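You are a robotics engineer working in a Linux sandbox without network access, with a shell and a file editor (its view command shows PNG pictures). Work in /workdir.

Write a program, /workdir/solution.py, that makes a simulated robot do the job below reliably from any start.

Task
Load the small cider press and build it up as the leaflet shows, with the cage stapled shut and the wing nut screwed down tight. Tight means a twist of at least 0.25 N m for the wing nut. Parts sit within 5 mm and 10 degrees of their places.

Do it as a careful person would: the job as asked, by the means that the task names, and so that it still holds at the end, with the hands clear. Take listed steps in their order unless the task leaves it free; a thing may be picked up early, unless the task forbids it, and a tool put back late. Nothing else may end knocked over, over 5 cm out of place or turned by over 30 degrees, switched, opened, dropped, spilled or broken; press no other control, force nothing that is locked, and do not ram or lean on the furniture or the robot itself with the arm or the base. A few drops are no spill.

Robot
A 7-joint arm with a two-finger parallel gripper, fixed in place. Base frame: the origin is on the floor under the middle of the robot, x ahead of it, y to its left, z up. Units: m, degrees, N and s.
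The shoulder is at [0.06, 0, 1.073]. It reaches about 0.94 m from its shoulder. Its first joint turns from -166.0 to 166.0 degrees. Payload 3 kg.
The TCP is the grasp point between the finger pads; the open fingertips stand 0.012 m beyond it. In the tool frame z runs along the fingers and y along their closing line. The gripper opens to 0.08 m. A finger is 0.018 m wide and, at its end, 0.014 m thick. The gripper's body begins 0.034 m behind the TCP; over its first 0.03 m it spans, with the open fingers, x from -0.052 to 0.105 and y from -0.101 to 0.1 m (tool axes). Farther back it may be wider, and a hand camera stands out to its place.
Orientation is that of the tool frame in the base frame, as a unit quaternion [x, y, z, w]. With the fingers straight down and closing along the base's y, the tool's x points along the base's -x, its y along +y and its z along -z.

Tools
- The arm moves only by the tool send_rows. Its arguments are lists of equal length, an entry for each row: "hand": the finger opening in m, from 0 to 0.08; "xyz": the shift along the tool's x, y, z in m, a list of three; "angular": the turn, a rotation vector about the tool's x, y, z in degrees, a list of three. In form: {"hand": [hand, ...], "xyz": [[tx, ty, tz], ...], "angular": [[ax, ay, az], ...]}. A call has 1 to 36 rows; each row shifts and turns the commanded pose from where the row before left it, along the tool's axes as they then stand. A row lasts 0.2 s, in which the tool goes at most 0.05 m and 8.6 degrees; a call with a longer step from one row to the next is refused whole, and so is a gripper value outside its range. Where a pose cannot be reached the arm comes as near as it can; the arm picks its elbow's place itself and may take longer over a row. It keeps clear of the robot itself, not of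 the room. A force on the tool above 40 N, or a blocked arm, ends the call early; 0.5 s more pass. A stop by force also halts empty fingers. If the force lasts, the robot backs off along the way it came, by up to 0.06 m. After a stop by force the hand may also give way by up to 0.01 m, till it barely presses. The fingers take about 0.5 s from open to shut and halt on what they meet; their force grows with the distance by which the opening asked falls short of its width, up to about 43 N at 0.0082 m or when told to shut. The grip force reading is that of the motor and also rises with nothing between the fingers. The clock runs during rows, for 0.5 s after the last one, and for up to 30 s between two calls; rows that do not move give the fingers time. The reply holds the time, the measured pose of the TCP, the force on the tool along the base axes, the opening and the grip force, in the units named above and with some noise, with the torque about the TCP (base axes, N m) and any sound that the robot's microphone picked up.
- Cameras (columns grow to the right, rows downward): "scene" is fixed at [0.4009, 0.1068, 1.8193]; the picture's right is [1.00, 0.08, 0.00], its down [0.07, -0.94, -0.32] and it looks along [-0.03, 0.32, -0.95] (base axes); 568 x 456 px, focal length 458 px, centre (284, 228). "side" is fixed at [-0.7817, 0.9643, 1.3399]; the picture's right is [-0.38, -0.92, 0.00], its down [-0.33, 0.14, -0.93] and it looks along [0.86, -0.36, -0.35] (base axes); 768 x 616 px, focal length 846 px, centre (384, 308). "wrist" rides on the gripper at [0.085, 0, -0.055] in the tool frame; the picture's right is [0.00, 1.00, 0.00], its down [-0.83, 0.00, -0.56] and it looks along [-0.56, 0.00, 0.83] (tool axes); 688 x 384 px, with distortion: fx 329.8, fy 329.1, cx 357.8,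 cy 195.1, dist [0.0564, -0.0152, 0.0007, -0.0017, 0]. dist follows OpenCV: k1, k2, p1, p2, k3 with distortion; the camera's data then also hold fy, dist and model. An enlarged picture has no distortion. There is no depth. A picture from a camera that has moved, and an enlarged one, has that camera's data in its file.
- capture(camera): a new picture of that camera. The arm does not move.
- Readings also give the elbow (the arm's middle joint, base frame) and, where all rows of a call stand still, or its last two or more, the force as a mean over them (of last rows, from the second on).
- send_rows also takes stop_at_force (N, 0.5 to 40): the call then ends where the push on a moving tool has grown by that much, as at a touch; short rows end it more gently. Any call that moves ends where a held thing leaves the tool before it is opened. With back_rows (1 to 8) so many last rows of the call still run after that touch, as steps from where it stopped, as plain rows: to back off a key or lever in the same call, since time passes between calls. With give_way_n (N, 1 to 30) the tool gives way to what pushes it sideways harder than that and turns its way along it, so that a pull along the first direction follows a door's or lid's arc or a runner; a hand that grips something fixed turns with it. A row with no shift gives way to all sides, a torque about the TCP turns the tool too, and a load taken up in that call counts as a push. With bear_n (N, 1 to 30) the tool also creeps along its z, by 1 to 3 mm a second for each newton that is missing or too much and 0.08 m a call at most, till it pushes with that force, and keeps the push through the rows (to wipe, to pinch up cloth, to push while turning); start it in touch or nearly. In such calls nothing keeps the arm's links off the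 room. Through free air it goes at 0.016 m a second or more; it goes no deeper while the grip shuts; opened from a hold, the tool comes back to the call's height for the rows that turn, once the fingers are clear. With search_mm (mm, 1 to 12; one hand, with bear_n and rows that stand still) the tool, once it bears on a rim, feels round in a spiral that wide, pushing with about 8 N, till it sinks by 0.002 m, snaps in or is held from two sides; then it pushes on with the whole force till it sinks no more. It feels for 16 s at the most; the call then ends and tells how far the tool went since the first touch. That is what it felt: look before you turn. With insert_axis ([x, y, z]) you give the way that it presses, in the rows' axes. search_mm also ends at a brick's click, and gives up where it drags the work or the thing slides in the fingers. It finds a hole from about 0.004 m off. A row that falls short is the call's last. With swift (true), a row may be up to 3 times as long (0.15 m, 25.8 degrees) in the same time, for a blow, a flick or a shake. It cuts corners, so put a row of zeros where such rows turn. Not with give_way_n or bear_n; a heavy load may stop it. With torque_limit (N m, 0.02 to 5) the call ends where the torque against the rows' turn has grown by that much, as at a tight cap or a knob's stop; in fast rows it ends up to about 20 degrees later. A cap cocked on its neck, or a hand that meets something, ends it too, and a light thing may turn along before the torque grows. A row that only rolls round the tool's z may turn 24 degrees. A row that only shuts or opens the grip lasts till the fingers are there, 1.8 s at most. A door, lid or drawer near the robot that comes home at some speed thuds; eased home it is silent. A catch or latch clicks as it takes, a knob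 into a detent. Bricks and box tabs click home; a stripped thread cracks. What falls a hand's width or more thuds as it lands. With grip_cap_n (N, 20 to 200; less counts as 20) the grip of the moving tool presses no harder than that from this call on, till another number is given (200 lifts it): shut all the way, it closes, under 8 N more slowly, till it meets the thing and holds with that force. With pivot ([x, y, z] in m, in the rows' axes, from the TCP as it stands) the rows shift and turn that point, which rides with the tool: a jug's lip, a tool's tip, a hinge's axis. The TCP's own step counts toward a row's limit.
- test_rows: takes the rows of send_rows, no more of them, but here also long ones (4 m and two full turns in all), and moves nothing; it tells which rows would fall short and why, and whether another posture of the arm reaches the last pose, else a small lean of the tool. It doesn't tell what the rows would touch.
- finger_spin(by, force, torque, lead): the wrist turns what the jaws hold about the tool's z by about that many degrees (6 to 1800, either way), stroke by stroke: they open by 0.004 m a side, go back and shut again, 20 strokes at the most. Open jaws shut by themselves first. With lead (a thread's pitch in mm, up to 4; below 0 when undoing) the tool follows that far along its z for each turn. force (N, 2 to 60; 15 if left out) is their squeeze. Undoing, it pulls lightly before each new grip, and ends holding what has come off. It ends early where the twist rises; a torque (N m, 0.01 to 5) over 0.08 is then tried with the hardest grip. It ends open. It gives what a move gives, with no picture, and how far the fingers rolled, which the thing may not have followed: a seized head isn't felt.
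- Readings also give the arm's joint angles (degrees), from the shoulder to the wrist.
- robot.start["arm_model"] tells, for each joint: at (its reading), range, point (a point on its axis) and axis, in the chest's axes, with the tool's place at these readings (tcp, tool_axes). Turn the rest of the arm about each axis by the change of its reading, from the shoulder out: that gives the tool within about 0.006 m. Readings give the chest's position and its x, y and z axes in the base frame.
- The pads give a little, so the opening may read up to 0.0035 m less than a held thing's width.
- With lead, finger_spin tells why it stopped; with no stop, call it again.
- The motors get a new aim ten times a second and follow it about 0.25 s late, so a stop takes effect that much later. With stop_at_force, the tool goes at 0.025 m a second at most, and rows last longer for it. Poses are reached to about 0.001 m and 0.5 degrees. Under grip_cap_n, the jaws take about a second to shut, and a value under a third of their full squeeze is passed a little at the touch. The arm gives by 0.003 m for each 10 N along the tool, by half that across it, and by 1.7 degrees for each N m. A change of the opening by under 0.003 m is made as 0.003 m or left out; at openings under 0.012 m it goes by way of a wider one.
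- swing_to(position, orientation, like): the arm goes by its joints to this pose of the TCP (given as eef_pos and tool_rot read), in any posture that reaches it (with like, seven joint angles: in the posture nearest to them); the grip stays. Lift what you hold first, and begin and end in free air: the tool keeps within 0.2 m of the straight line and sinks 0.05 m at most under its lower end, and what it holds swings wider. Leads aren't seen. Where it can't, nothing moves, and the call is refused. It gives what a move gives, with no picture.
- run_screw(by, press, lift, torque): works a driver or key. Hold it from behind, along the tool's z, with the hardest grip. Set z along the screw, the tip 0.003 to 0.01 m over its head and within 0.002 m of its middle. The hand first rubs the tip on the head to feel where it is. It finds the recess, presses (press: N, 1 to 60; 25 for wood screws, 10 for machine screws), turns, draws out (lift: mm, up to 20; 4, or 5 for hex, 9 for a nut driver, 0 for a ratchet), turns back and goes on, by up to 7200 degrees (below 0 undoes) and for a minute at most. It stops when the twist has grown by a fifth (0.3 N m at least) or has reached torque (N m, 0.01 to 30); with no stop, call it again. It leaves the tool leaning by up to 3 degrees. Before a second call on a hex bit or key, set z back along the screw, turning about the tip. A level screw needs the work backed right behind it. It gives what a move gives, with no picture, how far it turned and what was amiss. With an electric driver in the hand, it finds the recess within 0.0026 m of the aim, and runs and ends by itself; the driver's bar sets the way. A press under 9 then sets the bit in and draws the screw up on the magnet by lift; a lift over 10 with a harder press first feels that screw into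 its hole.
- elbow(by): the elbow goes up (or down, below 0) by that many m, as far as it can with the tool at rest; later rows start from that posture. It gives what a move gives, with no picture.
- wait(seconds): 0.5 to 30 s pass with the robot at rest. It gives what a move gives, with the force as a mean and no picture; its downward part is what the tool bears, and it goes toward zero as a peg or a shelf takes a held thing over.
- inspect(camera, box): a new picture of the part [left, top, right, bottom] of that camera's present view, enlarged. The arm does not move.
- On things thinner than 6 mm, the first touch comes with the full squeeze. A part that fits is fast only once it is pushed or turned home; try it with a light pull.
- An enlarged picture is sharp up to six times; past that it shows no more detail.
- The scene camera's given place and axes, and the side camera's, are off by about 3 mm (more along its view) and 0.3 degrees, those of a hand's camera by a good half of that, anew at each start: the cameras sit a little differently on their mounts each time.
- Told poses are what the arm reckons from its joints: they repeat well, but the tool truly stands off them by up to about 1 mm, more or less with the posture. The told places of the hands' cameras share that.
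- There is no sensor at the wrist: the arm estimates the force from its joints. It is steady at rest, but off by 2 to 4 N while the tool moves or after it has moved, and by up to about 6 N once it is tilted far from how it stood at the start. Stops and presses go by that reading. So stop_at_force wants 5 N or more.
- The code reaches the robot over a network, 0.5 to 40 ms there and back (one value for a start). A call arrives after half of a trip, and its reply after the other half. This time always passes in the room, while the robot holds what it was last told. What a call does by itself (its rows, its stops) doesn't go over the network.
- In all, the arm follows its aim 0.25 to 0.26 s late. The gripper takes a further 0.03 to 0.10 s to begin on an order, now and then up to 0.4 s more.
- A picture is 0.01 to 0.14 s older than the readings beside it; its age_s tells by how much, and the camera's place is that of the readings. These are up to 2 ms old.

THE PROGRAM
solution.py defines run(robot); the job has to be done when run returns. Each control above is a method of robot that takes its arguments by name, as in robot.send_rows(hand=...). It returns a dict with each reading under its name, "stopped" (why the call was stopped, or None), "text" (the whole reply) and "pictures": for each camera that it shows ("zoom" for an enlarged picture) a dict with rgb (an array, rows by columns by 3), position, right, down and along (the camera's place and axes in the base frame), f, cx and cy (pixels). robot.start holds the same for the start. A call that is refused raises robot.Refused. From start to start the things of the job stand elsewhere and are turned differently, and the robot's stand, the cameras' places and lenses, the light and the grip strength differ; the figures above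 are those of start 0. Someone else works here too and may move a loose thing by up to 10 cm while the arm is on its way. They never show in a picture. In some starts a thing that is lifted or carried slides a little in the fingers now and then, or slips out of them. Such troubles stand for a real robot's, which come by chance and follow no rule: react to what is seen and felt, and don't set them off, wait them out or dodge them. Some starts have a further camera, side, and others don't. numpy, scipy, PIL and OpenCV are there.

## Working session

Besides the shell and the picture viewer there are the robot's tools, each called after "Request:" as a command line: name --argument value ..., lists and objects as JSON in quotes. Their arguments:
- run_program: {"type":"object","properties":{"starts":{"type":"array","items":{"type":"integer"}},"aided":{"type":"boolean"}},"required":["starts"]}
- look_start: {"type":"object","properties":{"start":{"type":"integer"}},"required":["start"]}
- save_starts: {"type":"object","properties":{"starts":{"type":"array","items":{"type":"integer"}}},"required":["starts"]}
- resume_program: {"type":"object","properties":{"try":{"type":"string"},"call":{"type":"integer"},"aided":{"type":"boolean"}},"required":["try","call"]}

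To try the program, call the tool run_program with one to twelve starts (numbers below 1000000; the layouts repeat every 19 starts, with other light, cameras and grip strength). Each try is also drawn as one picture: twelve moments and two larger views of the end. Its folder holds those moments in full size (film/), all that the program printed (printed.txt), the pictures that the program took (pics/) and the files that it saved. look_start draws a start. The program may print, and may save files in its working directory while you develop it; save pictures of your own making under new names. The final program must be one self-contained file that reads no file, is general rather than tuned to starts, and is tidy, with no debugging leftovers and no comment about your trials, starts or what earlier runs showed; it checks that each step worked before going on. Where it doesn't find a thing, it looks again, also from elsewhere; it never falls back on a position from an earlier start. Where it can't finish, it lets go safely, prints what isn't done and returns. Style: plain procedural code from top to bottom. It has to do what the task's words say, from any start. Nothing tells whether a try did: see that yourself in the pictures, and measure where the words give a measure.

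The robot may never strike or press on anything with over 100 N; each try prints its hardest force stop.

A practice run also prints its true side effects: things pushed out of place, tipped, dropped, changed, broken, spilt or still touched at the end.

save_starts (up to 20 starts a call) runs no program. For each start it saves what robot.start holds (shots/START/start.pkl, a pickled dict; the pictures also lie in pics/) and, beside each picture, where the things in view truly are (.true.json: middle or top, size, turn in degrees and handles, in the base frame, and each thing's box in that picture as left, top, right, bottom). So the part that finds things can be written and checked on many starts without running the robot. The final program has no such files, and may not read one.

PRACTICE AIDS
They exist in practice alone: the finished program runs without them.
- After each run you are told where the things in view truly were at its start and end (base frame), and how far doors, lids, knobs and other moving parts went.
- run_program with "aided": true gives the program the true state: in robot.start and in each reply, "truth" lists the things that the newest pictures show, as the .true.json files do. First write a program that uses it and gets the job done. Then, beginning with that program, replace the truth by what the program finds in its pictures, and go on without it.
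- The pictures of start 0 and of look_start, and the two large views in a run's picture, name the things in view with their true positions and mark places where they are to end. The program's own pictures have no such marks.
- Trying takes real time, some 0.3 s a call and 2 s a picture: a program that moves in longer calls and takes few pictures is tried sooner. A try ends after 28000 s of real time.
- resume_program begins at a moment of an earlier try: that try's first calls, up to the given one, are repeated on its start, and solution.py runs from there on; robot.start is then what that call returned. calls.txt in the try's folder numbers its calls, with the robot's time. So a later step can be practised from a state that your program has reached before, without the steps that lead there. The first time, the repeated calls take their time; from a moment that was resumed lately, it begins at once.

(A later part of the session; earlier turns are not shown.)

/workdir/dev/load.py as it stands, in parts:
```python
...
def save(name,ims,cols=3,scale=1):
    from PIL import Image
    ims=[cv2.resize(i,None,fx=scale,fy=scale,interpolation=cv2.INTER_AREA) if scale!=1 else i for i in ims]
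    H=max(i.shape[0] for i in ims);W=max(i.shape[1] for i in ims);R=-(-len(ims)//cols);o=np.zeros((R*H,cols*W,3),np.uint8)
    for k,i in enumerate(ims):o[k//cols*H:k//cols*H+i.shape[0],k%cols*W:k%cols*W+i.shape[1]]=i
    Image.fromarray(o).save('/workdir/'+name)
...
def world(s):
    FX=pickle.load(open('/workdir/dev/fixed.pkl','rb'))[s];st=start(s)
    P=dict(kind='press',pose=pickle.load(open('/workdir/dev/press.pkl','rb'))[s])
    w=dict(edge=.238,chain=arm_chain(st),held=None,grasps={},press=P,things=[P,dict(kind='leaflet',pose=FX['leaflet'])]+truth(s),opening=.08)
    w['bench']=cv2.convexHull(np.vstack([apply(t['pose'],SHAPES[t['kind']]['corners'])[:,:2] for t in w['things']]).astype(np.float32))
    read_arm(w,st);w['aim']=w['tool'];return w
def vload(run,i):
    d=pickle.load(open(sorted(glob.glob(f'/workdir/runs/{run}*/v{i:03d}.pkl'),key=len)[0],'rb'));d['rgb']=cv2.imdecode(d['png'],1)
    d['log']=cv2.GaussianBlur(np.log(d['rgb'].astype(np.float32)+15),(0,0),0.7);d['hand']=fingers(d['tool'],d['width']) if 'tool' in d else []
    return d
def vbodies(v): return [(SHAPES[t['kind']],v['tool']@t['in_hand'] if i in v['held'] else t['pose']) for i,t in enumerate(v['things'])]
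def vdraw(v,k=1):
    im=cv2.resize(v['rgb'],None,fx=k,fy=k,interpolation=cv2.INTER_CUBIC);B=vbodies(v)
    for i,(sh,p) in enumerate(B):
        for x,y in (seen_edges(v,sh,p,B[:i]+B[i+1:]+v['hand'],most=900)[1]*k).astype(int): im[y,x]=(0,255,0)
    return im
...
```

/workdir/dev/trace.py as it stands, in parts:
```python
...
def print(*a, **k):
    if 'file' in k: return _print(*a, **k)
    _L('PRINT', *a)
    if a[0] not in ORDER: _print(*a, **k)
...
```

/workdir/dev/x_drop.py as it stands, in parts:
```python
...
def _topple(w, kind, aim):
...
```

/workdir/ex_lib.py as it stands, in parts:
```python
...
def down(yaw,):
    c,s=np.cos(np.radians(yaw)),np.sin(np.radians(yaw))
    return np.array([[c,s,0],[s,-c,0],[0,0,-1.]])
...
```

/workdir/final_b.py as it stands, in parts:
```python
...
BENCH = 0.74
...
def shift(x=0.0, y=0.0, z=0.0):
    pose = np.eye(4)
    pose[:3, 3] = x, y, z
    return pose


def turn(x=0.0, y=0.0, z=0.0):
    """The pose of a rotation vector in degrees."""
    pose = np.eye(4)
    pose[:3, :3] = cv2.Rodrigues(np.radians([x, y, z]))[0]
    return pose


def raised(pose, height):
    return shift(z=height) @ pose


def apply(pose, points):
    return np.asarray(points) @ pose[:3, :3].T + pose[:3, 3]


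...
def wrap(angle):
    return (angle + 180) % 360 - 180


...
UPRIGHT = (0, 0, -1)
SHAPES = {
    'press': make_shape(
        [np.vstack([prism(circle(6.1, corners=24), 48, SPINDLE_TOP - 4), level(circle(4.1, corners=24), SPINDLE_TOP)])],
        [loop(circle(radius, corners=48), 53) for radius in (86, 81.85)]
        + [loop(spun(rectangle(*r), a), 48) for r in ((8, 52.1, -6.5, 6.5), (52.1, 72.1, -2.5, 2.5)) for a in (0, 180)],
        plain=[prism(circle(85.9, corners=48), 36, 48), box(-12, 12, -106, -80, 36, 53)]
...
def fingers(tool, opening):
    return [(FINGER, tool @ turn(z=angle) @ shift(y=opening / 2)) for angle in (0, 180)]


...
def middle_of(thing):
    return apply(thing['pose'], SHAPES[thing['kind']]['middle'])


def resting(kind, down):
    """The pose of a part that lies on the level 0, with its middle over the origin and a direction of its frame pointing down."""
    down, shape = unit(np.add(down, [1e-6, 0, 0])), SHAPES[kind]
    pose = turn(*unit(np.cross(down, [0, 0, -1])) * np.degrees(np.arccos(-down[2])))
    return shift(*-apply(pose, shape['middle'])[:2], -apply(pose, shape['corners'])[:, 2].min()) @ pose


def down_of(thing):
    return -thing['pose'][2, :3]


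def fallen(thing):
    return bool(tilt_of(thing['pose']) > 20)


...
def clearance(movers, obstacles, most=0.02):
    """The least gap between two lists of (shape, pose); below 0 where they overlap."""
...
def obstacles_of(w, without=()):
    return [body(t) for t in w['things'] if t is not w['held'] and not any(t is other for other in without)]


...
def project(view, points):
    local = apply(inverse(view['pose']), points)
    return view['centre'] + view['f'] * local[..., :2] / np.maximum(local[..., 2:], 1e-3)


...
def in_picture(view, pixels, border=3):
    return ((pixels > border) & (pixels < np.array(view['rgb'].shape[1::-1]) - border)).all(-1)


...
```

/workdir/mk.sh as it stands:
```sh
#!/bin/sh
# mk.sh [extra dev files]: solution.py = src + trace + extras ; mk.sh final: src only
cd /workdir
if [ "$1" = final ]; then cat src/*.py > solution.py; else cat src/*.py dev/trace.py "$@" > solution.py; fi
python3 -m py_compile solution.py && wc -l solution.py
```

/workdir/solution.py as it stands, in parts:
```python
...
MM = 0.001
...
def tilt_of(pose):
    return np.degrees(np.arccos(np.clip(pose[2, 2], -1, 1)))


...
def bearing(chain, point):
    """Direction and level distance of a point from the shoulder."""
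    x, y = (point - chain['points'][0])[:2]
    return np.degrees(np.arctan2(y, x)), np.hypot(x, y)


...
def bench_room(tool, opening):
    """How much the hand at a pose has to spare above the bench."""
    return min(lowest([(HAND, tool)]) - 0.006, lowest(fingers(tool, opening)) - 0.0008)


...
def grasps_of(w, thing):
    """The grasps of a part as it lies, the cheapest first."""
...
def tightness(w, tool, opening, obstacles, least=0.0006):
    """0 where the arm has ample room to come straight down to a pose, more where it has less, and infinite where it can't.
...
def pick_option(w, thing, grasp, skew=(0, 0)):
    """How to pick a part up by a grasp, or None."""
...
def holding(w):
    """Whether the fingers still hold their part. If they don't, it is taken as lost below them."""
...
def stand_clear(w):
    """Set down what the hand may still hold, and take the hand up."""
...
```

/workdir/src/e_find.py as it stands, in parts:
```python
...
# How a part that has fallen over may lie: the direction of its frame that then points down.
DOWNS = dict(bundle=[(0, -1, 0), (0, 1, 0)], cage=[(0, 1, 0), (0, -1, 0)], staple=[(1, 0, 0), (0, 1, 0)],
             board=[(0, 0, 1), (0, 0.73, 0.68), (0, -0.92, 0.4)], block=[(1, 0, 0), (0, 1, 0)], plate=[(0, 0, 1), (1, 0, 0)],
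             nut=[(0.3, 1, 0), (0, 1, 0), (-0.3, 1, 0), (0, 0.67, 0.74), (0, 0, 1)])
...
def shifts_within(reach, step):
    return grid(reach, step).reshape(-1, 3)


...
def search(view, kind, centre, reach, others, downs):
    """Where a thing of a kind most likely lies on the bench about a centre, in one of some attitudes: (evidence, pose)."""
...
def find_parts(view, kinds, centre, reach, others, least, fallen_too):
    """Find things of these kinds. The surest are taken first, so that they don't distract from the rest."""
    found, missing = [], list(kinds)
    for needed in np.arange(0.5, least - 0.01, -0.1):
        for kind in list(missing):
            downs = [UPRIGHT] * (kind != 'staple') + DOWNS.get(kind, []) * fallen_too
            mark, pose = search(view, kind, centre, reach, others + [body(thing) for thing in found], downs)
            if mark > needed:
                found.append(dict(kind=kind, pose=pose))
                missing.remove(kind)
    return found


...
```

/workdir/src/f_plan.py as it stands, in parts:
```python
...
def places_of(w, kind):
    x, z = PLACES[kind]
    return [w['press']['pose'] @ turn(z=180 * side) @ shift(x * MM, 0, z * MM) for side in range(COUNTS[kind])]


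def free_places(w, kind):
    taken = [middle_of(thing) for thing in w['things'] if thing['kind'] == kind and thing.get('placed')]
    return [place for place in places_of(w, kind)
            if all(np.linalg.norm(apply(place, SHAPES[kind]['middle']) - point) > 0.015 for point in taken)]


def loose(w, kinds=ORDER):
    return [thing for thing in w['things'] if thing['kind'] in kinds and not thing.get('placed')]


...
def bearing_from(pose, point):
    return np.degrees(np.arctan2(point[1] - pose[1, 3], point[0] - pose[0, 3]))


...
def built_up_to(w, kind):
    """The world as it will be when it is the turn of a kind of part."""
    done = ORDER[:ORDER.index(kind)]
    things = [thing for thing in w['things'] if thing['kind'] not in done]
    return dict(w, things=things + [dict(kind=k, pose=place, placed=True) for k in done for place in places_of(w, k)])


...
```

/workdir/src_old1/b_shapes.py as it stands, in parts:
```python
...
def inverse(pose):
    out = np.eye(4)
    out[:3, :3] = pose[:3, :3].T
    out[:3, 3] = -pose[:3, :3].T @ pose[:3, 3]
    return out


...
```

```bash
cd /workdir && cat > dev/t51.py <<'E'
# recovery planner for given rests
_src=open('/workdir/dev/t38.py').read()
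exec(_src.split("if __name__=='__main__':\n    import os")[0])
CASES=[('nut',(0,0,1)),('board',(0,-1,0)),('staple',(0,0,1)),('staple',UPRIGHT),('cage',(0,0,1))]
def case(n):
    rng=np.random.default_rng(n);w=world(n%19);kind,down=CASES[n%len(CASES)]
    w=built_up_to(w,kind);w.update(doubts=3,dropped=True);ts=loose(w,[kind]);i=rng.integers(len(ts));t=ts[i]
    if len(ts)>1: ts[1-i].update(pose=places_of(w,kind)[rng.integers(2)],placed=True)
    P=w['press']['pose'];a=middle_of(t)[:2];goal=apply(free_places(w,kind)[0],SHAPES[kind]['middle'])
    first=bearing_from(P,a);last=first if kind in('plate','nut') else bearing_from(P,goal);r0=np.linalg.norm(a-P[:2,3]);sh=SHAPES[kind]
    while True:
        u=rng.random()**.8;p=P[:2,3]+(r0+u*(.1-r0))*turn(z=first+u*u*wrap(last-first))[:2,0]+rng.normal(0,.01+u*.05,2)
        t['pose']=shift(*p,BENCH)@turn(z=rng.uniform(0,360))@resting(kind,down)
        if np.linalg.norm(p-P[:2,3])>.1 and clearance([(sh,raised(t['pose'],.001))],obstacles_of(w,[t]))>0 and apply(inverse(P),[*p,0])[1]>-.22:break
    return w,t,rng
if __name__=='__main__':
    R=Pool(2).map(one,range(int(sys.argv[1])),1)
    for r in sorted(R,key=lambda r:r[2].split()[1:3]): print('ok  ' if r[0] else 'FAIL',r[2])
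E
export OMP_NUM_THREADS=1 OPENBLAS_NUM_THREADS=1; timeout 560 python3 dev/t51.py 25; sed -n 1,60p dev/x_drop.py
```

```text
ok   1 board [ 0. -1. -0.] at [-208.   37.] r 0.65 mv in 3s
ok   6 board [ 0. -1. -0.] at [-211.  -45.] r 0.66 mv in 3s
ok   11 board [ 0. -1. -0.] at [  18. -145.] r 0.47 mv in 4s
ok   16 board [ 0. -1. -0.] at [138. 109.] r 0.77 mv in 3s
ok   21 board [ 0. -1. -0.] at [ 73. 114.] r 0.72 mv in 5s
FAIL 4 cage [ 0. -0.  1.] at [ 50. 151.] r 0.71 ERR 5s
ok   9 cage [ 0. -0.  1.] at [-246.   93.] r 0.79 mv mv in 7s
ok   14 cage [ 0. -0.  1.] at [-146.  -27.] r 0.65 mv mv in 6s
FAIL 19 cage [ 0. -0.  1.] at [121.  30.] r 0.64 ERR 9s
ok   24 cage [ 0. -0.  1.] at [-100. -102.] r 0.41 mv mv in 9s
ok   0 nut [ 0. -0.  1.] at [161.   1.] r 0.61 mv in 6s
ok   5 nut [ 0. -0.  1.] at [335. -35.] r 0.70 mv in 6s
ok   10 nut [ 0. -0.  1.] at [113. -82.] r 0.59 mv in 2s
ok   15 nut [ 0. -0.  1.] at [231.  16.] r 0.56 mv in 7s
ok   20 nut [ 0. -0.  1.] at [201. -22.] r 0.56 mv in 2s
ok   2 staple [ 0. -0.  1.] at [-224.   78.] r 0.76 mv in 1s
ok   3 staple [ 0. -0. -1.] at [-194.  -27.] r 0.56 in 0s
ok   7 staple [ 0. -0.  1.] at [126.   7.] r 0.62 mv in 2s
ok   8 staple [ 0. -0. -1.] at [-81. -80.] r 0.57 in 0s
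ok   12 staple [ 0. -0.  1.] at [-312.  -41.] r 0.70 mv in 2s
ok   13 staple [ 0. -0. -1.] at [133. 113.] r 0.67 in 0s
ok   17 staple [ 0. -0.  1.] at [-260.   38.] r 0.74 mv in 1s
FAIL 18 staple [ 0. -0. -1.] at [-101.  -28.] r 0.66 ERR 2s
ok   22 staple [ 0. -0.  1.] at [-115.   93.] r 0.66 mv in 1s
ok   23 staple [ 0. -0. -1.] at [111. -17.] r 0.55 in 2s


# ---- drop lab: topple parts on purpose and let the program right them
import os as _o
def _topple(w, kind, aim):
    aim = unit(np.array(aim, float)); h, a = np.linspace(-1, 1, 2000), 2.39996 * np.arange(2000)
    downs = np.c_[np.sqrt(1 - h ** 2)[:, None] * np.c_[np.cos(a), np.sin(a)], h]
    good = np.vstack([aim, downs]); gentle = kind == 'bundle'
    if gentle: good = downs[(downs @ downs[comes_to_rest(kind, downs) @ aim < 0.95].T).max(1) < np.cos(0.15)]
    options = []
    for thing in loose(w, [kind]):
        if fallen(thing): continue
        for g in grasps_of(w, thing):
            d = [(apply(f, s['corners']) @ good.T).max(0) for s, f in [(SHAPES[kind], np.eye(4))] + gripper(g['pose'], min(.08, g["width"] + .012))]
            falls = np.max([d[0], d[1] + .01, d[2] + .003, d[3] + .003], axis=0) - d[0]; leans = np.degrees(np.arccos(good @ g['pose'][:3, 2]))
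            c = np.where((leans < 85) & (falls < .07), falls / (.01 if gentle else .03) + (leans / (60 if gentle else 80)) ** 2 + (2 if gentle else 6) * np.linalg.norm(good - aim, axis=1), np.inf); i = c.argmin()
            if np.isfinite(c[i]): options.append((c[i] + g['cost'] / 2, thing, g, raised(resting(kind, good[i]), falls[i])))
    for c, thing, g, rel in sorted(options, key=lambda o: o[0])[:120:2]:
        pick = pick_option(w, thing, g)
        if not pick or pick['cost'] > 6: continue
        obs = obstacles_of(w, [thing]); best = (np.inf, None)
        for p in shifts_within(0.5, 0.03) + w['press']['pose'][:3, 3]:
            if 0.45 < bearing(w['chain'], p)[1] < 0.72 and cv2.pointPolygonTest(w['bench'], p[:2], True) > 0.01 and clearance([(SHAPES['plate'], shift(*p))], obs, .07) >= .055:
                for yaw in range(0, 360, 30):
                    spot = shift(*p) @ turn(z=yaw) @ rel; cc = np.linalg.norm(p - middle_of(thing)) * 2
                    if cc < best[0]: best = min(best, (cc + max(tightness(w, spot @ g['pose'] @ shift(z=-b), g["width"] + .012, obs) for b in (0, .06)), spot), key=lambda b: b[0])
                if best[0] < 1.2: break
        if best[1] is None: continue
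        if not pick_up(w, pick): return _topple(w, kind, aim) if not thing.get('lost') else None
        if not travel(w, raised(best[1], .02) @ inverse(thing['in_hand'])): _L('LAB no travel'); stand_clear(w); return None
        move(w, [best[1] @ inverse(thing['in_hand'])], .005, stop_at_force=8); let_go(w, True); thing.update(pose=best[1], lost=True); w['dropped'] = True
        return middle_of(thing)
def _truth(kind, at):
    name = dict(bundle='bundle', cage='cage half', board='board', block='press block', plate='plate', nut='nut', staple='cage staple')[kind]
    T = _S.get('truth') or []; T = T.get('things', T) if isinstance(T, dict) else T
    T = [t for t in T if name in t['name']]
    t = min(T, key=lambda t: np.linalg.norm(np.array(t['centre']) - at), default=None)
    return t and (t['centre'], t.get('foot_top_z'), t.get('yaw'))
def build(w):
    for kind, aim in LAB:
        _L('LAB topple', kind, aim); at = _topple(w, kind, aim)
        if at is None: _L('LAB could not'); continue
        for step in range(4):
            if missing_kinds(w) or any(t.get('lost') for t in w['things']): look_round(w)
            thing = min(loose(w, [kind]), key=lambda t: np.linalg.norm(middle_of(t) - at) - fallen(t)); at = middle_of(thing)
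            _L('LAB lies', kind, down_of(thing), at.round(3).tolist(), 'truth', _truth(kind, at))
            if not fallen(thing) or step == 3: break
            if not move_aside(w, thing): _L('LAB no way'); break
            at = middle_of(thing)
        print('lab', kind, aim, 'steps', step, 'fallen', fallen(thing))
```

```bash
cd /workdir && python3 - <<'E'
import sys
sys.path.insert(0,'dev'); from ed import sub
sub('e_find.py',"staple=[(1, 0, 0), (0, 1, 0)],\n             board=[(0, 0, 1), (0, 0.73, 0.68), (0, -0.92, 0.4)], block","staple=[(1, 0, 0), (0, 1, 0), (0, 0, 1)],\n             board=[(0, 0, 1), (0, 0.73, 0.68), (0, -0.92, 0.4), (0, -1, 0)], block")
sub('e_find.py',"downs = [UPRIGHT] * (kind != 'staple') + DOWNS.get(kind, []) * fallen_too","downs = [UPRIGHT] + DOWNS.get(kind, []) * fallen_too")
E
cat > dev/t52.py <<'E'
# do the added rests ever beat the right one on saved pictures of loose parts?
exec(open('/workdir/dev/load.py').read())
from multiprocessing import Pool
NEW=dict(nut=[(0,0,1)],board=[(0,-1,0)],staple=[(0,0,1),UPRIGHT])
def one(f):
    try: v=pickle.load(open(f,'rb'))
    except Exception: return []
    if 'tool' not in v or 'things' not in v: return []
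    cand=[i for i,t in enumerate(v['things']) if t['kind'] in NEW and i not in v['held'] and not t.get('placed') and (fallen(t) or (t['kind']!='staple' and hash(f)%12==0))]
    if not cand: return []
    v['rgb']=cv2.imdecode(v['png'],1);v['log']=cv2.GaussianBlur(np.log(v['rgb'].astype(np.float32)+15),(0,0),0.7);v['hand']=fingers(v['tool'],v['width'])
    B=vbodies(v);out=[]
    for i in cand:
        t=v['things'][i];m=middle_of(t);dist=np.linalg.norm(m-v['pose'][:3,3])
        if dist<.2 or dist>.45 or not in_picture(v,project(v,m),30) or m[2]>.78: continue
        o=B[:i]+B[i+1:];k=t['kind']
        e0,p0=search(v,k,m,.04,o,[down_of(t)])
        if e0<.45: continue
        out.append((f[14:],k,down_of(t).round(1).tolist(),round(float(e0),2),[round(float(search(v,k,m,.04,o,[d])[0]),2) for d in NEW[k]]))
    return out
if __name__=='__main__':
    fs=[f for r in ('034','035','037','039','040','044','048','049','050','051','052','056','066') for f in sorted(glob.glob(f'/workdir/runs/{r}_*/v[0-9]*.pkl'))]
    print(len(fs)); R=[r for x in Pool(2).map(one,fs,20) for r in x]
    for k in NEW:
        d=np.array([r[3]-max(r[4]) for r in R if r[1]==k]); print(k,len(d),np.percentile(d,[0,5,25,50]).round(2) if len(d) else '')
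    for r in R:
        if max(r[4])>r[3]-.05: print(r)
E
export OMP_NUM_THREADS=1 OPENBLAS_NUM_THREADS=1; time timeout 570 python3 dev/t52.py
```

```text
4800
nut 23 [0.05 0.12 0.2  0.23]
board 87 [-0.1   0.09  0.22  0.29]
staple 6 [-0.35 -0.25  0.04  0.18]
('035_start53/v018.pkl', 'board', [0.0, -0.0, -1.0], 0.61, [0.6])
('049_start21/v042.pkl', 'staple', [1.0, 0.0, -0.0], 0.53, [0.25, 0.49])
('051_start72/v012.pkl', 'board', [0.0, -0.0, -1.0], 0.61, [0.71])
('052_start86/v013.pkl', 'board', [0.0, -0.0, -1.0], 0.62, [0.67])
('066_start13/v013.pkl', 'staple', [-0.0, 1.0, 0.0], 0.5, [0.5, 0.85])
real	2m44.670s
user	5m9.130s
sys	0m6.224s
```

```bash
cd /workdir && python3 - <<'E'
import sys
sys.path.insert(0,'dev'); from ed import sub
sub('e_find.py',"staple=[(1, 0, 0), (0, 1, 0), (0, 0, 1)],\n             board=[(0, 0, 1), (0, 0.73, 0.68), (0, -0.92, 0.4), (0, -1, 0)], block","staple=[(1, 0, 0), (0, 1, 0)],\n             board=[(0, 0, 1), (0, 0.73, 0.68), (0, -0.92, 0.4)], block")
E
cat > dev/x_rest.py <<'E'


# ---- lab: stand a staple on the bench and turn the nut on to its wings, then let the program go on
def _lay(w, thing, down):
    kind = thing['kind']; rel = resting(kind, down)
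    options = [(abs(180 - tilt_of(rel @ g['pose'])) / 60 + g['cost'] / 2, i, g) for i, g in enumerate(grasps_of(w, thing))
               if bench_room(raised(rel, BENCH) @ g['pose'], g['width'] + .008) > -.0005 and tilt_of(rel @ g['pose']) > 115]
    for c, _, g in sorted(options):
        pick = pick_option(w, thing, g)
        if not pick or pick['cost'] > 7: continue
        obs = obstacles_of(w, [thing]); best = (np.inf, None)
        for p in shifts_within(0.4, 0.03) + w['press']['pose'][:3, 3]:
            if 0.48 < bearing(w['chain'], p)[1] < 0.68 and cv2.pointPolygonTest(w['bench'], p[:2], True) > 0.01 and clearance([(SHAPES['plate'], shift(*p))], obs, .09) >= .07:
                for yaw in range(0, 360, 30):
                    spot = shift(*p) @ turn(z=yaw) @ rel; cc = np.linalg.norm(p - middle_of(thing)) * 2
                    if cc < best[0]: best = min(best, (cc + tightness(w, raised(spot, .001) @ g['pose'], g["width"] + .008, obs), spot), key=lambda b: b[0])
                if best[0] < 1.2: break
        if best[1] is None: continue
        if not pick_up(w, pick) or not lower(w, lambda: best[1], [(0, 0, 22), (0, 0, 6)], False):
            if holding(w): stand_clear(w)
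            return print('LAB could not lay', kind)
        let_go(w); thing.update(pose=best[1], lost=True); w['dropped'] = True; look_round(w)
        t = min(loose(w, [kind]), key=lambda t: np.linalg.norm(middle_of(t) - best[1][:3, 3]))
        print('LAB laid', kind, down, 'seen as', down_of(t).round(2), 'off by', round(np.linalg.norm(middle_of(t) - apply(best[1], SHAPES[kind]['middle'])) / MM))
        return t
    print('LAB no way', kind, down)
_next0, _done = next_step, set()
def next_step(w, kind):
    if kind in ('staple', 'nut') and kind not in _done:
        _done.add(kind); t = loose(w, [kind])[0]
        if kind == 'staple': _lay(w, t, UPRIGHT)
        else:
            t = _lay(w, t, (0, 1, 0)) or _lay(w, t, (0, -1, 0))
            if t: _lay(w, t, (0, 0, 1))
        return
    _next0(w, kind)
def screw_down(w, nut):
    nut['placed'] = True; print('LAB nut on spindle')
E
cat > dev/t53.py <<'E'
exec(open('/workdir/dev/load.py').read()); exec(open('/workdir/dev/x_rest.py').read())
def pick_up(w,p): return True
def lower(*a): return True
def let_go(*a): pass
def look_round(w): pass
for s in (4,13,8):
    w=built_up_to(world(s),'staple'); next_step(w,'staple'); w=built_up_to(w,'nut'); next_step(w,'nut'); _done.clear()
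E
export OMP_NUM_THREADS=1 OPENBLAS_NUM_THREADS=1; python3 dev/t53.py; ./mk.sh dev/x_rest.py
```

```text
LAB laid staple (0, 0, -1) seen as [ 0. -0. -1.] off by 0
LAB no way nut (0, 1, 0)
LAB no way nut (0, -1, 0)
LAB laid staple (0, 0, -1) seen as [ 0. -0. -1.] off by 0
LAB no way nut (0, 1, 0)
LAB no way nut (0, -1, 0)
LAB laid staple (0, 0, -1) seen as [ 0. -0. -1.] off by 0
LAB no way nut (0, 1, 0)
LAB no way nut (0, -1, 0)
2253 solution.py
```

```bash
cd /workdir && python3 - <<'E'
s=open('dev/x_drop.py').read(); s=s[:s.index('def _truth')]
r=open('dev/x_rest.py').read()
r=r.replace("""            t = _lay(w, t, (0, 1, 0)) or _lay(w, t, (0, -1, 0))
            if t: _lay(w, t, (0, 0, 1))
""","""            if _topple(w, 'nut', (0, 1, 0)) is not None:
                look_round(w); t = loose(w, ['nut'])[0]; print('LAB toppled', down_of(t).round(2)); _lay(w, t, (0, 0, 1))
""").replace("tilt_of(rel @ g['pose']) > 115","tilt_of(rel @ g['pose']) > 100")
open('dev/x_rest.py','w').write(s+r)
E
cat > dev/t53.py <<'E'
exec(open('/workdir/dev/load.py').read()); exec(open('/workdir/dev/x_rest.py').read())
def pick_up(w,p): return True
def lower(*a): return True
def let_go(*a): pass
def look_round(w): pass
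for s in (4,13,8):
  for d in DOWNS['nut'][:4]:
    w=built_up_to(world(s),'nut'); t=loose(w,['nut'])[0]; t['pose']=w['press']['pose']@shift(.25,0)@turn(z=90*s)@resting('nut',d); print(d,end=' '); _lay(w,t,(0,0,1))
E
export OMP_NUM_THREADS=1 OPENBLAS_NUM_THREADS=1; python3 dev/t53.py; ./mk.sh dev/x_rest.py
```

```text
(0.3, 1, 0) LAB no way nut (0, 0, 1)
(0, 1, 0) LAB no way nut (0, 0, 1)
(-0.3, 1, 0) LAB no way nut (0, 0, 1)
(0, 0.67, 0.74) LAB laid nut (0, 0, 1) seen as [ 0. -0.  1.] off by 0
(0.3, 1, 0) LAB no way nut (0, 0, 1)
(0, 1, 0) LAB no way nut (0, 0, 1)
(-0.3, 1, 0) LAB no way nut (0, 0, 1)
(0, 0.67, 0.74) LAB laid nut (0, 0, 1) seen as [ 0. -0.  1.] off by 0
(0.3, 1, 0) LAB no way nut (0, 0, 1)
(0, 1, 0) LAB no way nut (0, 0, 1)
(-0.3, 1, 0) LAB no way nut (0, 0, 1)
(0, 0.67, 0.74) LAB laid nut (0, 0, 1) seen as [ 0. -0.  1.] off by 0
2285 solution.py
```

```bash
cd /workdir && python3 - <<'E'
r=open('dev/x_rest.py').read()
r=r.replace("print('LAB toppled', down_of(t).round(2)); _lay(w, t, (0, 0, 1))","""print('LAB toppled', down_of(t).round(2))
                for _ in range(3):
                    if t and down_of(t)[2] < .9:
                        t = _lay(w, t, (0, 0, 1) if down_of(t)[2] > .5 else (0, .68 * np.sign(down_of(t)[1]), .73))""")
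open('dev/x_rest.py','w').write(r)
E
sed -i "s/_lay(w,t,(0,0,1))/_lay(w,t,(0,.68,.73))/" dev/t53.py; export OMP_NUM_THREADS=1 OPENBLAS_NUM_THREADS=1; python3 dev/t53.py; ./mk.sh dev/x_rest.py
```

```text
(0.3, 1, 0) LAB no way nut (0, 0.68, 0.73)
(0, 1, 0) LAB laid nut (0, 0.68, 0.73) seen as [0.   0.68 0.73] off by 0
(-0.3, 1, 0) LAB no way nut (0, 0.68, 0.73)
(0, 0.67, 0.74) LAB laid nut (0, 0.68, 0.73) seen as [0.   0.68 0.73] off by 0
(0.3, 1, 0) LAB no way nut (0, 0.68, 0.73)
(0, 1, 0) LAB laid nut (0, 0.68, 0.73) seen as [0.   0.68 0.73] off by 0
(-0.3, 1, 0) LAB no way nut (0, 0.68, 0.73)
(0, 0.67, 0.74) LAB laid nut (0, 0.68, 0.73) seen as [0.   0.68 0.73] off by 0
(0.3, 1, 0) LAB no way nut (0, 0.68, 0.73)
(0, 1, 0) LAB laid nut (0, 0.68, 0.73) seen as [0.   0.68 0.73] off by 0
(-0.3, 1, 0) LAB no way nut (0, 0.68, 0.73)
(0, 0.67, 0.74) LAB laid nut (0, 0.68, 0.73) seen as [0.   0.68 0.73] off by 0
2288 solution.py
```

```bash
cd /workdir && python3 - <<'E'
r=open('dev/x_rest.py').read()
r=r.replace("kind = thing['kind']; rel = resting(kind, down)\n","kind = thing['kind']; rel = raised(resting(kind, down), .012 * (0 < down[2] < .9 and abs(down_of(thing)[0]) > .15))\n")
open('dev/x_rest.py','w').write(r)
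E
export OMP_NUM_THREADS=1 OPENBLAS_NUM_THREADS=1; python3 dev/t53.py | head -4; ./mk.sh dev/x_rest.py
```

```text
(0.3, 1, 0) LAB laid nut (0, 0.68, 0.73) seen as [0.   0.68 0.73] off by 0
(0, 1, 0) LAB laid nut (0, 0.68, 0.73) seen as [0.   0.68 0.73] off by 0
(-0.3, 1, 0) LAB laid nut (0, 0.68, 0.73) seen as [0.   0.68 0.73] off by 0
(0, 0.67, 0.74) LAB laid nut (0, 0.68, 0.73) seen as [0.   0.68 0.73] off by 0
2288 solution.py
```

Request:
run_program --starts '[4,13,8]' --aided false

```text
start 4: the program ran to its end; ended at 703 s after 475 calls; force stops 0; side effects: none; picture: runs/068_start4/film.png
truly, at the start (base frame, m): pulp bundle middle [0.036, 0.595, 0.771], turned 132.0 degrees; cage half middle [0.337, 0.651, 0.786], turned 148.0 degrees; cage staple middle [0.163, 0.577, 0.767], turned -25.0 degrees; half-moon board middle [0.449, 0.558, 0.758], turned 62.0 degrees; press block middle [0.209, 0.454, 0.75], turned -78.0 degrees; pulp bundle middle [0.328, 0.292, 0.771], turned 115.0 degrees; cage half middle [0.596, 0.353, 0.786], turned 127.0 degrees; cage staple middle [0.187, 0.628, 0.767], turned -25.0 degrees; half-moon board middle [0.639, 0.017, 0.758], turned -154.0 degrees; press block middle [0.481, 0.167, 0.75], turned 177.0 degrees; pressure plate middle [0.748, 0.075, 0.75], turned 44.0 degrees; wing nut middle [0.713, 0.234, 0.755], turned 108.0 degrees
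truly, at the end (base frame, m): pulp bundle middle [0.403, 0.403, 0.815], turned 135.0 degrees; cage half middle [0.4, 0.4, 0.83], turned 135.0 degrees; cage staple middle [0.479, 0.371, 0.871], turned -45.0 degrees; half-moon board middle [0.446, 0.448, 0.864], turned -45.0 degrees; press block middle [0.438, 0.412, 0.888], turned -45.0 degrees; pulp bundle middle [0.447, 0.447, 0.815], turned -46.0 degrees; cage half middle [0.449, 0.45, 0.83], turned -44.0 degrees; cage staple middle [0.37, 0.479, 0.871], turned -42.0 degrees; half-moon board middle [0.401, 0.403, 0.864], turned 135.0 degrees; press block middle [0.412, 0.44, 0.888], turned 134.0 degrees; pressure plate middle [0.425, 0.425, 0.908], turned 50.0 degrees; wing nut middle [0.424, 0.424, 0.944], turned -16.0 degrees; leaflet middle [0.624, 0.7, 0.873], turned -44.0 degrees; staple block middle [0.175, 0.602, 0.753], turned -25.0 degrees
LAB laid staple (0, 0, -1) seen as [ 1.  0. -0.] off by 31
LAB toppled [-0.    1.    0.03]
LAB laid nut (0, np.float64(0.68), 0.73) seen as [-0.    0.71  0.7 ] off by 0
LAB laid nut (0, 0, 1) seen as [ 0.  0. -1.] off by 4
LAB no way nut (0, np.float64(0.68), 0.73)
LAB nut on spindle
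The press is built up and the wing nut is tight.

start 13: the program ran to its end; ended at 627 s after 438 calls; force stops 0; side effects: none; picture: runs/068_start13/film.png
truly, at the start (base frame, m): pulp bundle middle [0.187, 0.453, 0.771], turned -153.0 degrees; cage half middle [0.475, 0.581, 0.786], turned 167.0 degrees; cage staple middle [0.209, 0.668, 0.767], turned -28.0 degrees; half-moon board middle [0.265, 0.564, 0.758], turned 82.0 degrees; press block middle [0.039, 0.604, 0.75], turned -94.0 degrees; pulp bundle middle [0.237, 0.384, 0.771], turned 43.0 degrees; cage half middle [0.591, 0.437, 0.786], turned -156.0 degrees; cage staple middle [0.235, 0.718, 0.767], turned -28.0 degrees; half-moon board middle [0.394, 0.282, 0.758], turned 105.0 degrees; press block middle [0.613, 0.206, 0.75], turned -65.0 degrees; pressure plate middle [0.625, 0.034, 0.75], turned 119.0 degrees; wing nut middle [0.444, 0.131, 0.755], turned 124.0 degrees
truly, at the end (base frame, m): pulp bundle middle [0.367, 0.438, 0.815], turned 134.0 degrees; cage half middle [0.364, 0.435, 0.83], turned 136.0 degrees; cage staple middle [0.443, 0.407, 0.871], turned -46.0 degrees; half-moon board middle [0.366, 0.438, 0.864], turned 135.0 degrees; press block middle [0.375, 0.474, 0.888], turned -46.0 degrees; pulp bundle middle [0.412, 0.481, 0.815], turned -44.0 degrees; cage half middle [0.414, 0.485, 0.83], turned -44.0 degrees; cage staple middle [0.335, 0.513, 0.871], turned -47.0 degrees; half-moon board middle [0.413, 0.483, 0.864], turned -45.0 degrees; press block middle [0.404, 0.448, 0.888], turned -46.0 degrees; pressure plate middle [0.389, 0.46, 0.908], turned 106.0 degrees; wing nut middle [0.389, 0.46, 0.944], turned 14.0 degrees; leaflet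 middle [0.662, 0.669, 0.873], turned -45.0 degrees; staple block middle [0.222, 0.693, 0.753], turned -28.0 degrees
LAB laid staple (0, 0, -1) seen as [ 1.  0. -0.] off by 33
LAB toppled [0.   0.71 0.7 ]
LAB laid nut (0, 0, 1) seen as [0.   0.01 1.  ] off by 1
LAB nut on spindle
The press is built up and the wing nut is tight.

start 8: the program ran to its end; ended at 720 s after 475 calls; force stops 0; side effects: none; picture: runs/068_start8/film.png
truly, at the start (base frame, m): pulp bundle middle [0.629, 0.229, 0.771], turned -38.0 degrees; cage half middle [0.852, 0.171, 0.786], turned 34.0 degrees; cage staple middle [0.74, 0.297, 0.767], turned -65.0 degrees; half-moon board middle [0.856, -0.005, 0.758], turned 39.0 degrees; press block middle [0.778, 0.439, 0.75], turned -146.0 degrees; pulp bundle middle [0.547, 0.037, 0.771], turned 107.0 degrees; cage half middle [0.713, -0.401, 0.786], turned -84.0 degrees; cage staple middle [0.791, 0.321, 0.767], turned -65.0 degrees; half-moon board middle [0.919, -0.215, 0.758], turned -171.0 degrees; press block middle [0.671, -0.149, 0.75], turned -84.0 degrees; pressure plate middle [0.565, -0.218, 0.75], turned 153.0 degrees; wing nut middle [0.562, -0.423, 0.755], turned 52.0 degrees
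truly, at the end (base frame, m): pulp bundle middle [0.732, -0.001, 0.815], turned -90.0 degrees; cage half middle [0.666, 0.0, 0.83], turned 91.0 degrees; cage staple middle [0.7, 0.076, 0.871], turned -89.0 degrees; half-moon board middle [0.67, -0.001, 0.864], turned 90.0 degrees; press block middle [0.702, 0.018, 0.888], turned -90.0 degrees; pulp bundle middle [0.67, 0.0, 0.815], turned 90.0 degrees; cage half middle [0.736, 0.0, 0.83], turned -90.0 degrees; cage staple middle [0.702, -0.076, 0.871], turned -87.0 degrees; half-moon board middle [0.732, -0.001, 0.864], turned -91.0 degrees; press block middle [0.701, -0.02, 0.888], turned -90.0 degrees; pressure plate middle [0.701, 0.0, 0.908], turned 149.0 degrees; wing nut middle [0.7, 0.0, 0.944], turned -150.0 degrees; leaflet middle [1.058, 0.059, 0.873], turned -91.0 degrees; staple block middle [0.765, 0.309, 0.753], turned -65.0 degrees
LAB laid staple (0, 0, -1) seen as [ 0.  0. -1.] off by 1
LAB toppled [0.01 0.7  0.71]
LAB laid nut (0, 0, 1) seen as [0.01 0.   1.  ] off by 2
LAB nut on spindle
The press is built up and the wing nut is tight.
```

```bash
cd /workdir && grep -n "LAB" runs/068_start4/log.txt | cut -c1-150; awk '/LAB toppled/{f=1} f' runs/068_start4/log.txt | cut -c1-140 | uniq | head -70
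```

```text
141:[139 253s] PRINT LAB laid staple (0, 0, -1) seen as [ 1.  0. -0.] off by 31
372:[351 602s] PRINT LAB toppled [-0.    1.    0.03]
399:[375 638s] PRINT LAB laid nut (0, np.float64(0.68), 0.73) seen as [-0.    0.71  0.7 ] off by 0
426:[402 684s] PRINT LAB laid nut (0, 0, 1) seen as [ 0.  0. -1.] off by 4
427:[402 684s] PRINT LAB no way nut (0, np.float64(0.68), 0.73)
497:[474 791s] PRINT LAB nut on spindle
[351 602s] PRINT LAB toppled [-0.    1.    0.03]
[351 603s] == pick nut [0.615, 0.015, 0.753] at [ 0. -8. 19.] lean 52 skew (0, 0) cost 0.9 aside [0. 0. 0.] t 533.8
[352 606s]   . 13 rows err [-0.5 -1.1 -0.2] 0.1 z 90.4 F [-1.7 -0.7 -0.3] M [ 0.04 -0.53 -0.08] w 0.0698 q [ -8  33  -4 115  61  66  35]
[353 607s]   . 1 rows err [-0.5 -1.1 -0.2] 0.1 z 90.4 F [-1.73 -0.86 -0.47] M [ 0.07 -0.54 -0.09] w 0.0731 q [ -8  33  -4 115  61  66  35]
[354 607s] refit v74 nut 0.79 [ 0.1 -0.3 -0.7] [-1.3 -0.6  0.1]
[355 609s]   . 10 rows err [-0.  -1.   0.1] 0.1 z 48.6 F [ 0.  -1.1 -1.2] M [ 0.15 -0.45 -0.06] w 0.0731 q [ -8  38  -3 113  61  63  32]
[356 610s] refit v75 nut 0.73 [ 0.5 -0.2  0.3] [-0.6  0.4  0.4]
[357 611s]   . 6 rows err [ 0.1 -0.7  0.3] 0.2 z 20.7 F [-0.9  0.   0.1] M [-0.06 -0.48 -0.1 ] w 0.0731 q [ -8  42  -3 111  62  61  31]
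[358 612s]   . 2 rows err [0.  0.3 0.3] 0.1 z 20.7 F [-1.8 -1.1  1.4] M [-0.05 -0.57 -0.19] w 0.0731 q [ -8  42  -2 111  62  61  31]
[359 614s]   . 1 rows err [ 0.2  0.2 -0.3] 0.1 z 20.1 F [-1.3   0.49  1.61] M [-0.16 -0.55 -0.09] w 0.0576 q [ -8  42  -2 111  62  61  31]
[360 616s]   . 7 rows err [ 0.2  0.6 -0.3] 0.1 z 53.1 F [-0.4 -2.2 -2.1] M [ 0.36 -0.41 -0.12] w 0.0576 q [ -8  37  -3 113  61  62  34]
[361 617s] hold v76 True [-0.1  0.4 -0.2] [1.  2.4 0.5] 0.71 w 0.0576
[362 621s]   . 10 rows err [ 0.4  0.6 -0.3] 0.3 z 36.2 F [-0.6  0.8 -1.6] M [-0.09 -0.16  0.01] w 0.0576 q [ 15  30 -10 128  18  27  19]
[364 624s]   . elbow [ 15  30 -10 128  18  27  19] [  3  29   0 128   6  26  27] [-0.1  0.8 -0. ] [0.1 0.  0. ]
[365 625s] hold v77 True [0.1 0.1 0.1] [-1.  -0.4  0. ] 0.76 w 0.0576
[366 627s]   . 5 rows err [0.1 0.4 0.1] 0.3 z 20.7 F [ 1.  -0.3 -0.4] M [-0.01  0.13 -0.04] w 0.0576 q [  3  32   0 127   6  26  28]
[367 629s]   ! send_rows {'stop_at_force': 8} ['stopped in row 4: the force on the tool changed by as much as was asked']
[367 629s]   . 4 rows err [0.5 0.2 3.7] 0.3 z 15.3 F [2.3 1.  1.5] M [-0.18  0.29 -0.03] w 0.0576 q [  3  32   0 126   6  25  28]
[368 631s]   . 1 rows err [-0.5  0.  -0.1] 0.0 z 15.2 F [1.72 1.29 0.2 ] M [-0.19  0.18 -0.04] w 0.0616 q [  3  32   0 126   6  25  28]
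[369 631s]   . 1 rows err [-0.5 -0.1 -0.1] 0.0 z 15.2 F [ 1.21  1.31 -0.39] M [-0.18  0.18 -0.03] w 0.0616 q [  3  32   0 126   6  25  28]
[370 632s]   . 5 rows err [-1.   0.2 -0.2] 0.0 z 40.1 F [-0.4 -0.3  0. ] M [-0.04 -0.03 -0.18] w 0.0616 q [  4  29   0 128   5  28  28]
[371 633s]   . 3 rows err [-1.1  0.   0.5] 0.0 z 85.8 F [ 0.7  0.4 -1.5] M [-0.04  0.06 -0.09] w 0.0616 q [  4  22  -1 129   5  33  29]
[371 633s] == look round ['nut'] t 561.1
[372 634s]   . 5 rows err [-1.7 -0.2 -0.1] 0.0 z 110.2 F [ 0.3 -0.1 -0.8] M [-0.13  0.01 -0.06] w 0.0616 q [  4  19  -1 129   4  36  29]
[373 635s]   . 3 rows err [-0.9  0.  -0.1] 0.0 z 159.9 F [ 0.   0.3 -2. ] M [ 0.01  0.06 -0.01] w 0.0616 q [  4  13  -2 129   4  42  30]
[374 637s]   . 5 rows err [-0.3 -1.3  0.6] 0.4 z 221.7 F [ 0.1  0.2 -0.4] M [ 0.04  0.   -0.1 ] w 0.0616 q [  2   8   1 123   0  64   0]
[375 638s] found v78 [('nut', [0.595, 0.025, 0.753], 59, None)]
[375 638s] PRINT LAB laid nut (0, np.float64(0.68), 0.73) seen as [-0.    0.71  0.7 ] off by 0
[375 638s] == pick nut [0.595, 0.025, 0.753] at [ 0. -4. 16.] lean 45 skew (0, 0) cost 0.7 aside [0. 0. 0.] t 565.4
[376 641s]   . 6 rows err [-1.1 -0.2  0.4] 0.5 z 85.1 F [0.5 2.  1.8] M [-0.31 -0.31  0.19] w 0.0616 q [-4 42  0 95 19 85 17]
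[377 641s]   . 1 rows err [-1.2 -0.3  0.4] 0.5 z 85.1 F [0.53 2.93 1.27] M [-0.35 -0.26  0.22] w 0.0716 q [-4 42  0 95 19 85 17]
[378 642s] refit v79 nut 0.79 [ 0.   0.3 -0.1] [ 1.  -0.6 -1. ]
[379 644s]   . 10 rows err [-1.3 -0.1  0.3] 0.3 z 43.0 F [1.7 1.9 2.6] M [-0.32 -0.34  0.22] w 0.0716 q [-4 47  0 93 18 83 16]
[380 645s] refit v80 nut 0.8 [0.2 0.  0.1] [ 0.6 -0.2  0.1]
[381 647s]   . 6 rows err [-0.6 -0.4  0.8] 0.3 z 15.6 F [-0.6 -0.1  2. ] M [-0.11 -0.35 -0.03] w 0.0716 q [-4 51  0 90 18 82 16]
[382 647s]   . 2 rows err [-0.5 -0.2  0.5] 0.1 z 15.3 F [ 0.3 -2.3  3.2] M [-0.12 -0.14  0.01] w 0.0716 q [-4 51  0 90 18 83 16]
[383 648s]   . 2 rows err [-0.2  0.3  0.3] 0.2 z 15.1 F [-2.2 -2.4  4.4] M [-0.13 -0.14 -0.03] w 0.0716 q [-4 51  0 90 18 83 16]
[384 650s]   . 1 rows err [0.3 0.8 0.3] 0.2 z 15.1 F [0.61 0.24 3.69] M [-0.22  0.03  0.08] w 0.058 q [-4 51  0 90 18 83 16]
[385 654s]   . 7 rows err [-0.2  0.1 -1.2] 0.2 z 46.6 F [ 1.3 -0.2 -1.5] M [0.04 0.07 0.01] w 0.058 q [-4 47  0 92 18 85 16]
[386 654s] hold v81 True [-0.1  0.3 -0.2] [-0.3  1.1  0. ] 0.82 w 0.058
[387 664s]   . 28 rows err [ 0.1  0.2 -0.9] 0.5 z 35.5 F [ 0.  -0.7 -0.1] M [ 0.06 -0.03  0.05] w 0.058 q [ -34   37   34  124  -38   31 -15
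[391 668s]   . elbow [ -34   37   34  124  -38   31 -151] [  -1   30    3  127   -2   25 -176] [-0.4 -0.1 -0.1] [ 0.1 -0.   0.2]
[392 669s] hold v82 True [0.  0.1 0.1] [0.4 0.1 0.4] 0.82 w 0.058
[393 671s]   . 5 rows err [ 0.3 -0.   0.3] 0.3 z 20.8 F [ 0.7 -0.9 -0.8] M [ 0.04  0.13 -0.01] w 0.058 q [   0   32    3  126   -4   23 -175
[394 673s]   . 4 rows err [ 0.3 -0.   2.6] 0.3 z 14.1 F [-0.1 -0.4  5.3] M [0.12 0.15 0.11] w 0.058 q [  -1   33    3  126   -4   23 -176]
[395 674s]   . 1 rows err [ 0.3 -0.   2.6] 0.4 z 14.1 F [1.21 0.05 1.12] M [-0.03  0.06  0.06] w 0.0619 q [  -1   33    3  126   -4   23 -17
[396 674s]   . 1 rows err [ 0.3 -0.   2.6] 0.4 z 14.1 F [1.26 0.07 1.14] M [-0.04  0.07  0.05] w 0.0619 q [  -1   33    3  126   -4   23 -17
[397 676s]   . 5 rows err [ 0.3  0.3 -0.1] 0.4 z 36.4 F [ 2.7 -1.4  0. ] M [ 0.05  0.39 -0.09] w 0.0619 q [  -1   30    4  127   -4   25 -17
[398 676s]   . 3 rows err [-0.1 -0.1 -0.1] 0.4 z 81.4 F [ 1.6 -0.1 -1. ] M [-0.03  0.16 -0.01] w 0.0619 q [  -2   24    5  128   -3   30 -17
[398 676s] == look round ['nut'] t 597.4
[399 678s]   . 5 rows err [0.4 0.1 0. ] 0.4 z 106.5 F [ 1.   1.  -1.7] M [-0.13  0.12  0.  ] w 0.0619 q [  -3   20    5  128   -3   33 -176]
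[400 679s]   . 3 rows err [ 1.   0.1 -0.2] 0.2 z 159.8 F [ 0.5  1.4 -0.4] M [-0.07 -0.08 -0.01] w 0.0619 q [  -4   14    6  128   -2   40 -1
[401 683s]   . 24 rows err [0.9 0.1 0.2] 0.2 z 223.8 F [ 2.6 -0.6  0. ] M [ 0.05  0.22 -0.06] w 0.0619 q [ 10   8  -7 122   1  64  -1]
[402 684s] found v83 [('nut', [0.599, 0.026, 0.755], 90, None)]
[402 684s] PRINT LAB laid nut (0, 0, 1) seen as [ 0.  0. -1.] off by 4
[402 684s] PRINT LAB no way nut (0, np.float64(0.68), 0.73)
[402 685s] == pick nut [0.599, 0.026, 0.755] at [ 0.  0. 16.] lean 0 skew (0, 0) cost 0.4 aside [0. 0. 0.] t 605.6
[403 688s]   . 12 rows err [ 0.6  0.1 -0. ] 0.3 z 86.0 F [ 2.1  0.8 -0.1] M [-0.15  0.11  0.03] w 0.0619 q [  0  23   3 129  -3  28 -86]
[404 689s]   . 1 rows err [ 0.6 -0.1 -0.2] 0.3 z 85.8 F [1.86 0.75 0.  ] M [-0.16  0.11  0.01] w 0.04 q [  0  23   3 129  -3  28 -86]
[405 689s] refit v84 nut 0.52 [5.8 3.8 0. ] [-0.   0.   0.9]
[406 691s]   . 1 rows err [ 0.4 -0.3  0.1] 0.3 z 91.1 F [ 2.5  0.3 -1.4] M [-0.05  0.21  0.01] w 0.04 q [  0  22   3 129  -3  29 -86]
[406 691s] == pick nut [0.489, -0.044, 0.755] at [ 0.  0. 16.] lean 9 skew (0, 0) cost 0.5 aside [0. 0. 0.] t 612.2
[407 694s]   . 17 rows err [ 0.3 -0.4  0.2] 0.3 z 86.2 F [1.3 0.4 1.6] M [-0.1   0.02 -0.01] w 0.04 q [ 12  13 -17 145  17  32  20]
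[409 695s]   . elbow [ 12  13 -17 145  17  32  20] [ -5  12  -2 145  10  31  25] [-0.2 -0.   0.1] [ 0.2 -0.  -0.1]
[410 696s]   . 1 rows err [ 0.1 -0.3 -0.2] 0.3 z 85.8 F [0.2  1.97 1.96] M [-0.31 -0.07 -0.09] w 0.04 q [ -5  12  -2 145  10  31  25]
[411 697s] refit v85 nut 0.5 [-13.1 -24.2   0. ] [0.  0.  5.7]
[412 698s]   . 1 rows err [ 0.  -0.2 -0. ] 0.3 z 91.0 F [ 0.4 -1.7 -0.4] M [ 0.07 -0.05 -0.1 ] w 0.04 q [ -5  11  -2 145  10  32  25]
[412 698s] == look round ['nut'] t 621.1
[413 699s]   . 5 rows err [-0.2 -0.1 -0.2] 0.3 z 115.8 F [ 1.6  0.3 -2.3] M [-0.04  0.15 -0.09] w 0.04 q [ -5   7  -2 145   9  35  26]
[414 700s]   . 3 rows err [-0.6 -0.1 -0.1] 0.3 z 159.9 F [ 1.8 -0.2 -3. ] M [-0.06  0.07 -0.01] w 0.04 q [ -5   1  -2 145   7  42  28]
```

```bash
cd /workdir && awk '/\[414 700s\]/{f=1} f' runs/068_start4/log.txt | cut -c1-140 | uniq | grep -v "   \. "; cat > /tmp/s.py <<'E'
exec(open('/workdir/dev/load.py').read())
ims=[]
for i in (83,84,85,86,87,88):
    v=vload('068_start4',i); ims.append(vdraw(v))
save('a.png',ims,3)
v=vload('068_start4',83); B=vbodies(v)
for down in [UPRIGHT]+DOWNS['nut']:
    e,p=search(v,'nut',np.array([.599,.026,.75]),.2,[b for b,t in zip(B,v['things']) if t['kind']!='nut'],[down]); print(down,round(float(e),2),None if p is None else apply(p,SHAPES['nut']['middle']).round(3))
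E
export OMP_NUM_THREADS=1 OPENBLAS_NUM_THREADS=1; python3 /tmp/s.py
```

```text
[416 703s] found v86 [('nut', [0.595, 0.026, 0.755], -89, None)]
[416 704s] == pick nut [0.595, 0.026, 0.755] at [-0.  0. 15.] lean 45 skew (0, 0) cost 3.7 aside [0. 0. 0.] t 625.4
[419 708s] refit v87 nut 0.93 [ 0.4 -0.3  0. ] [-0.2  0.1  0.3]
[421 710s] refit v88 nut 0.93 [ 0. -0.  0.] [-0.1  0.2 -0.1]
[427 716s] hold v89 True [-0.9  0.4 -1. ] [-0.7 -4.4  1.3] 0.7 w 0.058
[427 716s] == bench [0.62 0.02]
[436 730s] hold v90 True [0.6 0.1 0.7] [ 0.8  3.5 -1. ] 0.93 w 0.058
[445 744s] == look round ['nut'] t 663.1
[448 748s] found v91 [('nut', [0.63, 0.027, 0.753], -39, None)]
[448 749s] == pick nut [0.63, 0.027, 0.753] at [-1. -6. 19.] lean 17 skew (0, 0) cost 0.6 aside [0. 0. 0.] t 666.7
[452 753s] refit v92 nut 0.84 [ 0.2  0.1 -0.3] [ 0.4 -0.1 -0.7]
[454 756s] refit v93 nut 0.83 [-0.2  0.3  0.1] [ 0.4  0.2 -0.6]
[459 764s] hold v94 True [0.2 0.5 0.3] [0.5 0.3 0.1] 0.84 w 0.0576
[468 782s] hold v95 True [0.  0.  0.1] [0.1 0.1 0. ] 0.8 w 0.0576
[468 782s] press v95 ['[ 0.2 -0.   0. ] [-0.  0.  0.]']
[470 787s]   ! send_rows {'stop_at_force': 8} ['stopped in row 8: the force on the tool changed by as much as was asked']
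[474 791s] PRINT LAB nut on spindle
[474 791s] PRINT The press is built up and the wing nut is tight.
[475 792s] end 702.7
(0, 0, -1) 0.74 [0.599 0.026 0.755]
(0.3, 1, 0) 0.53 [0.598 0.027 0.753]
(0, 1, 0) 0.53 [0.599 0.026 0.753]
(-0.3, 1, 0) 0.52 [0.599 0.026 0.753]
(0, 0.67, 0.74) 0.72 [0.601 0.026 0.753]
(0, 0, 1) 0.86 [0.596 0.026 0.755]
```

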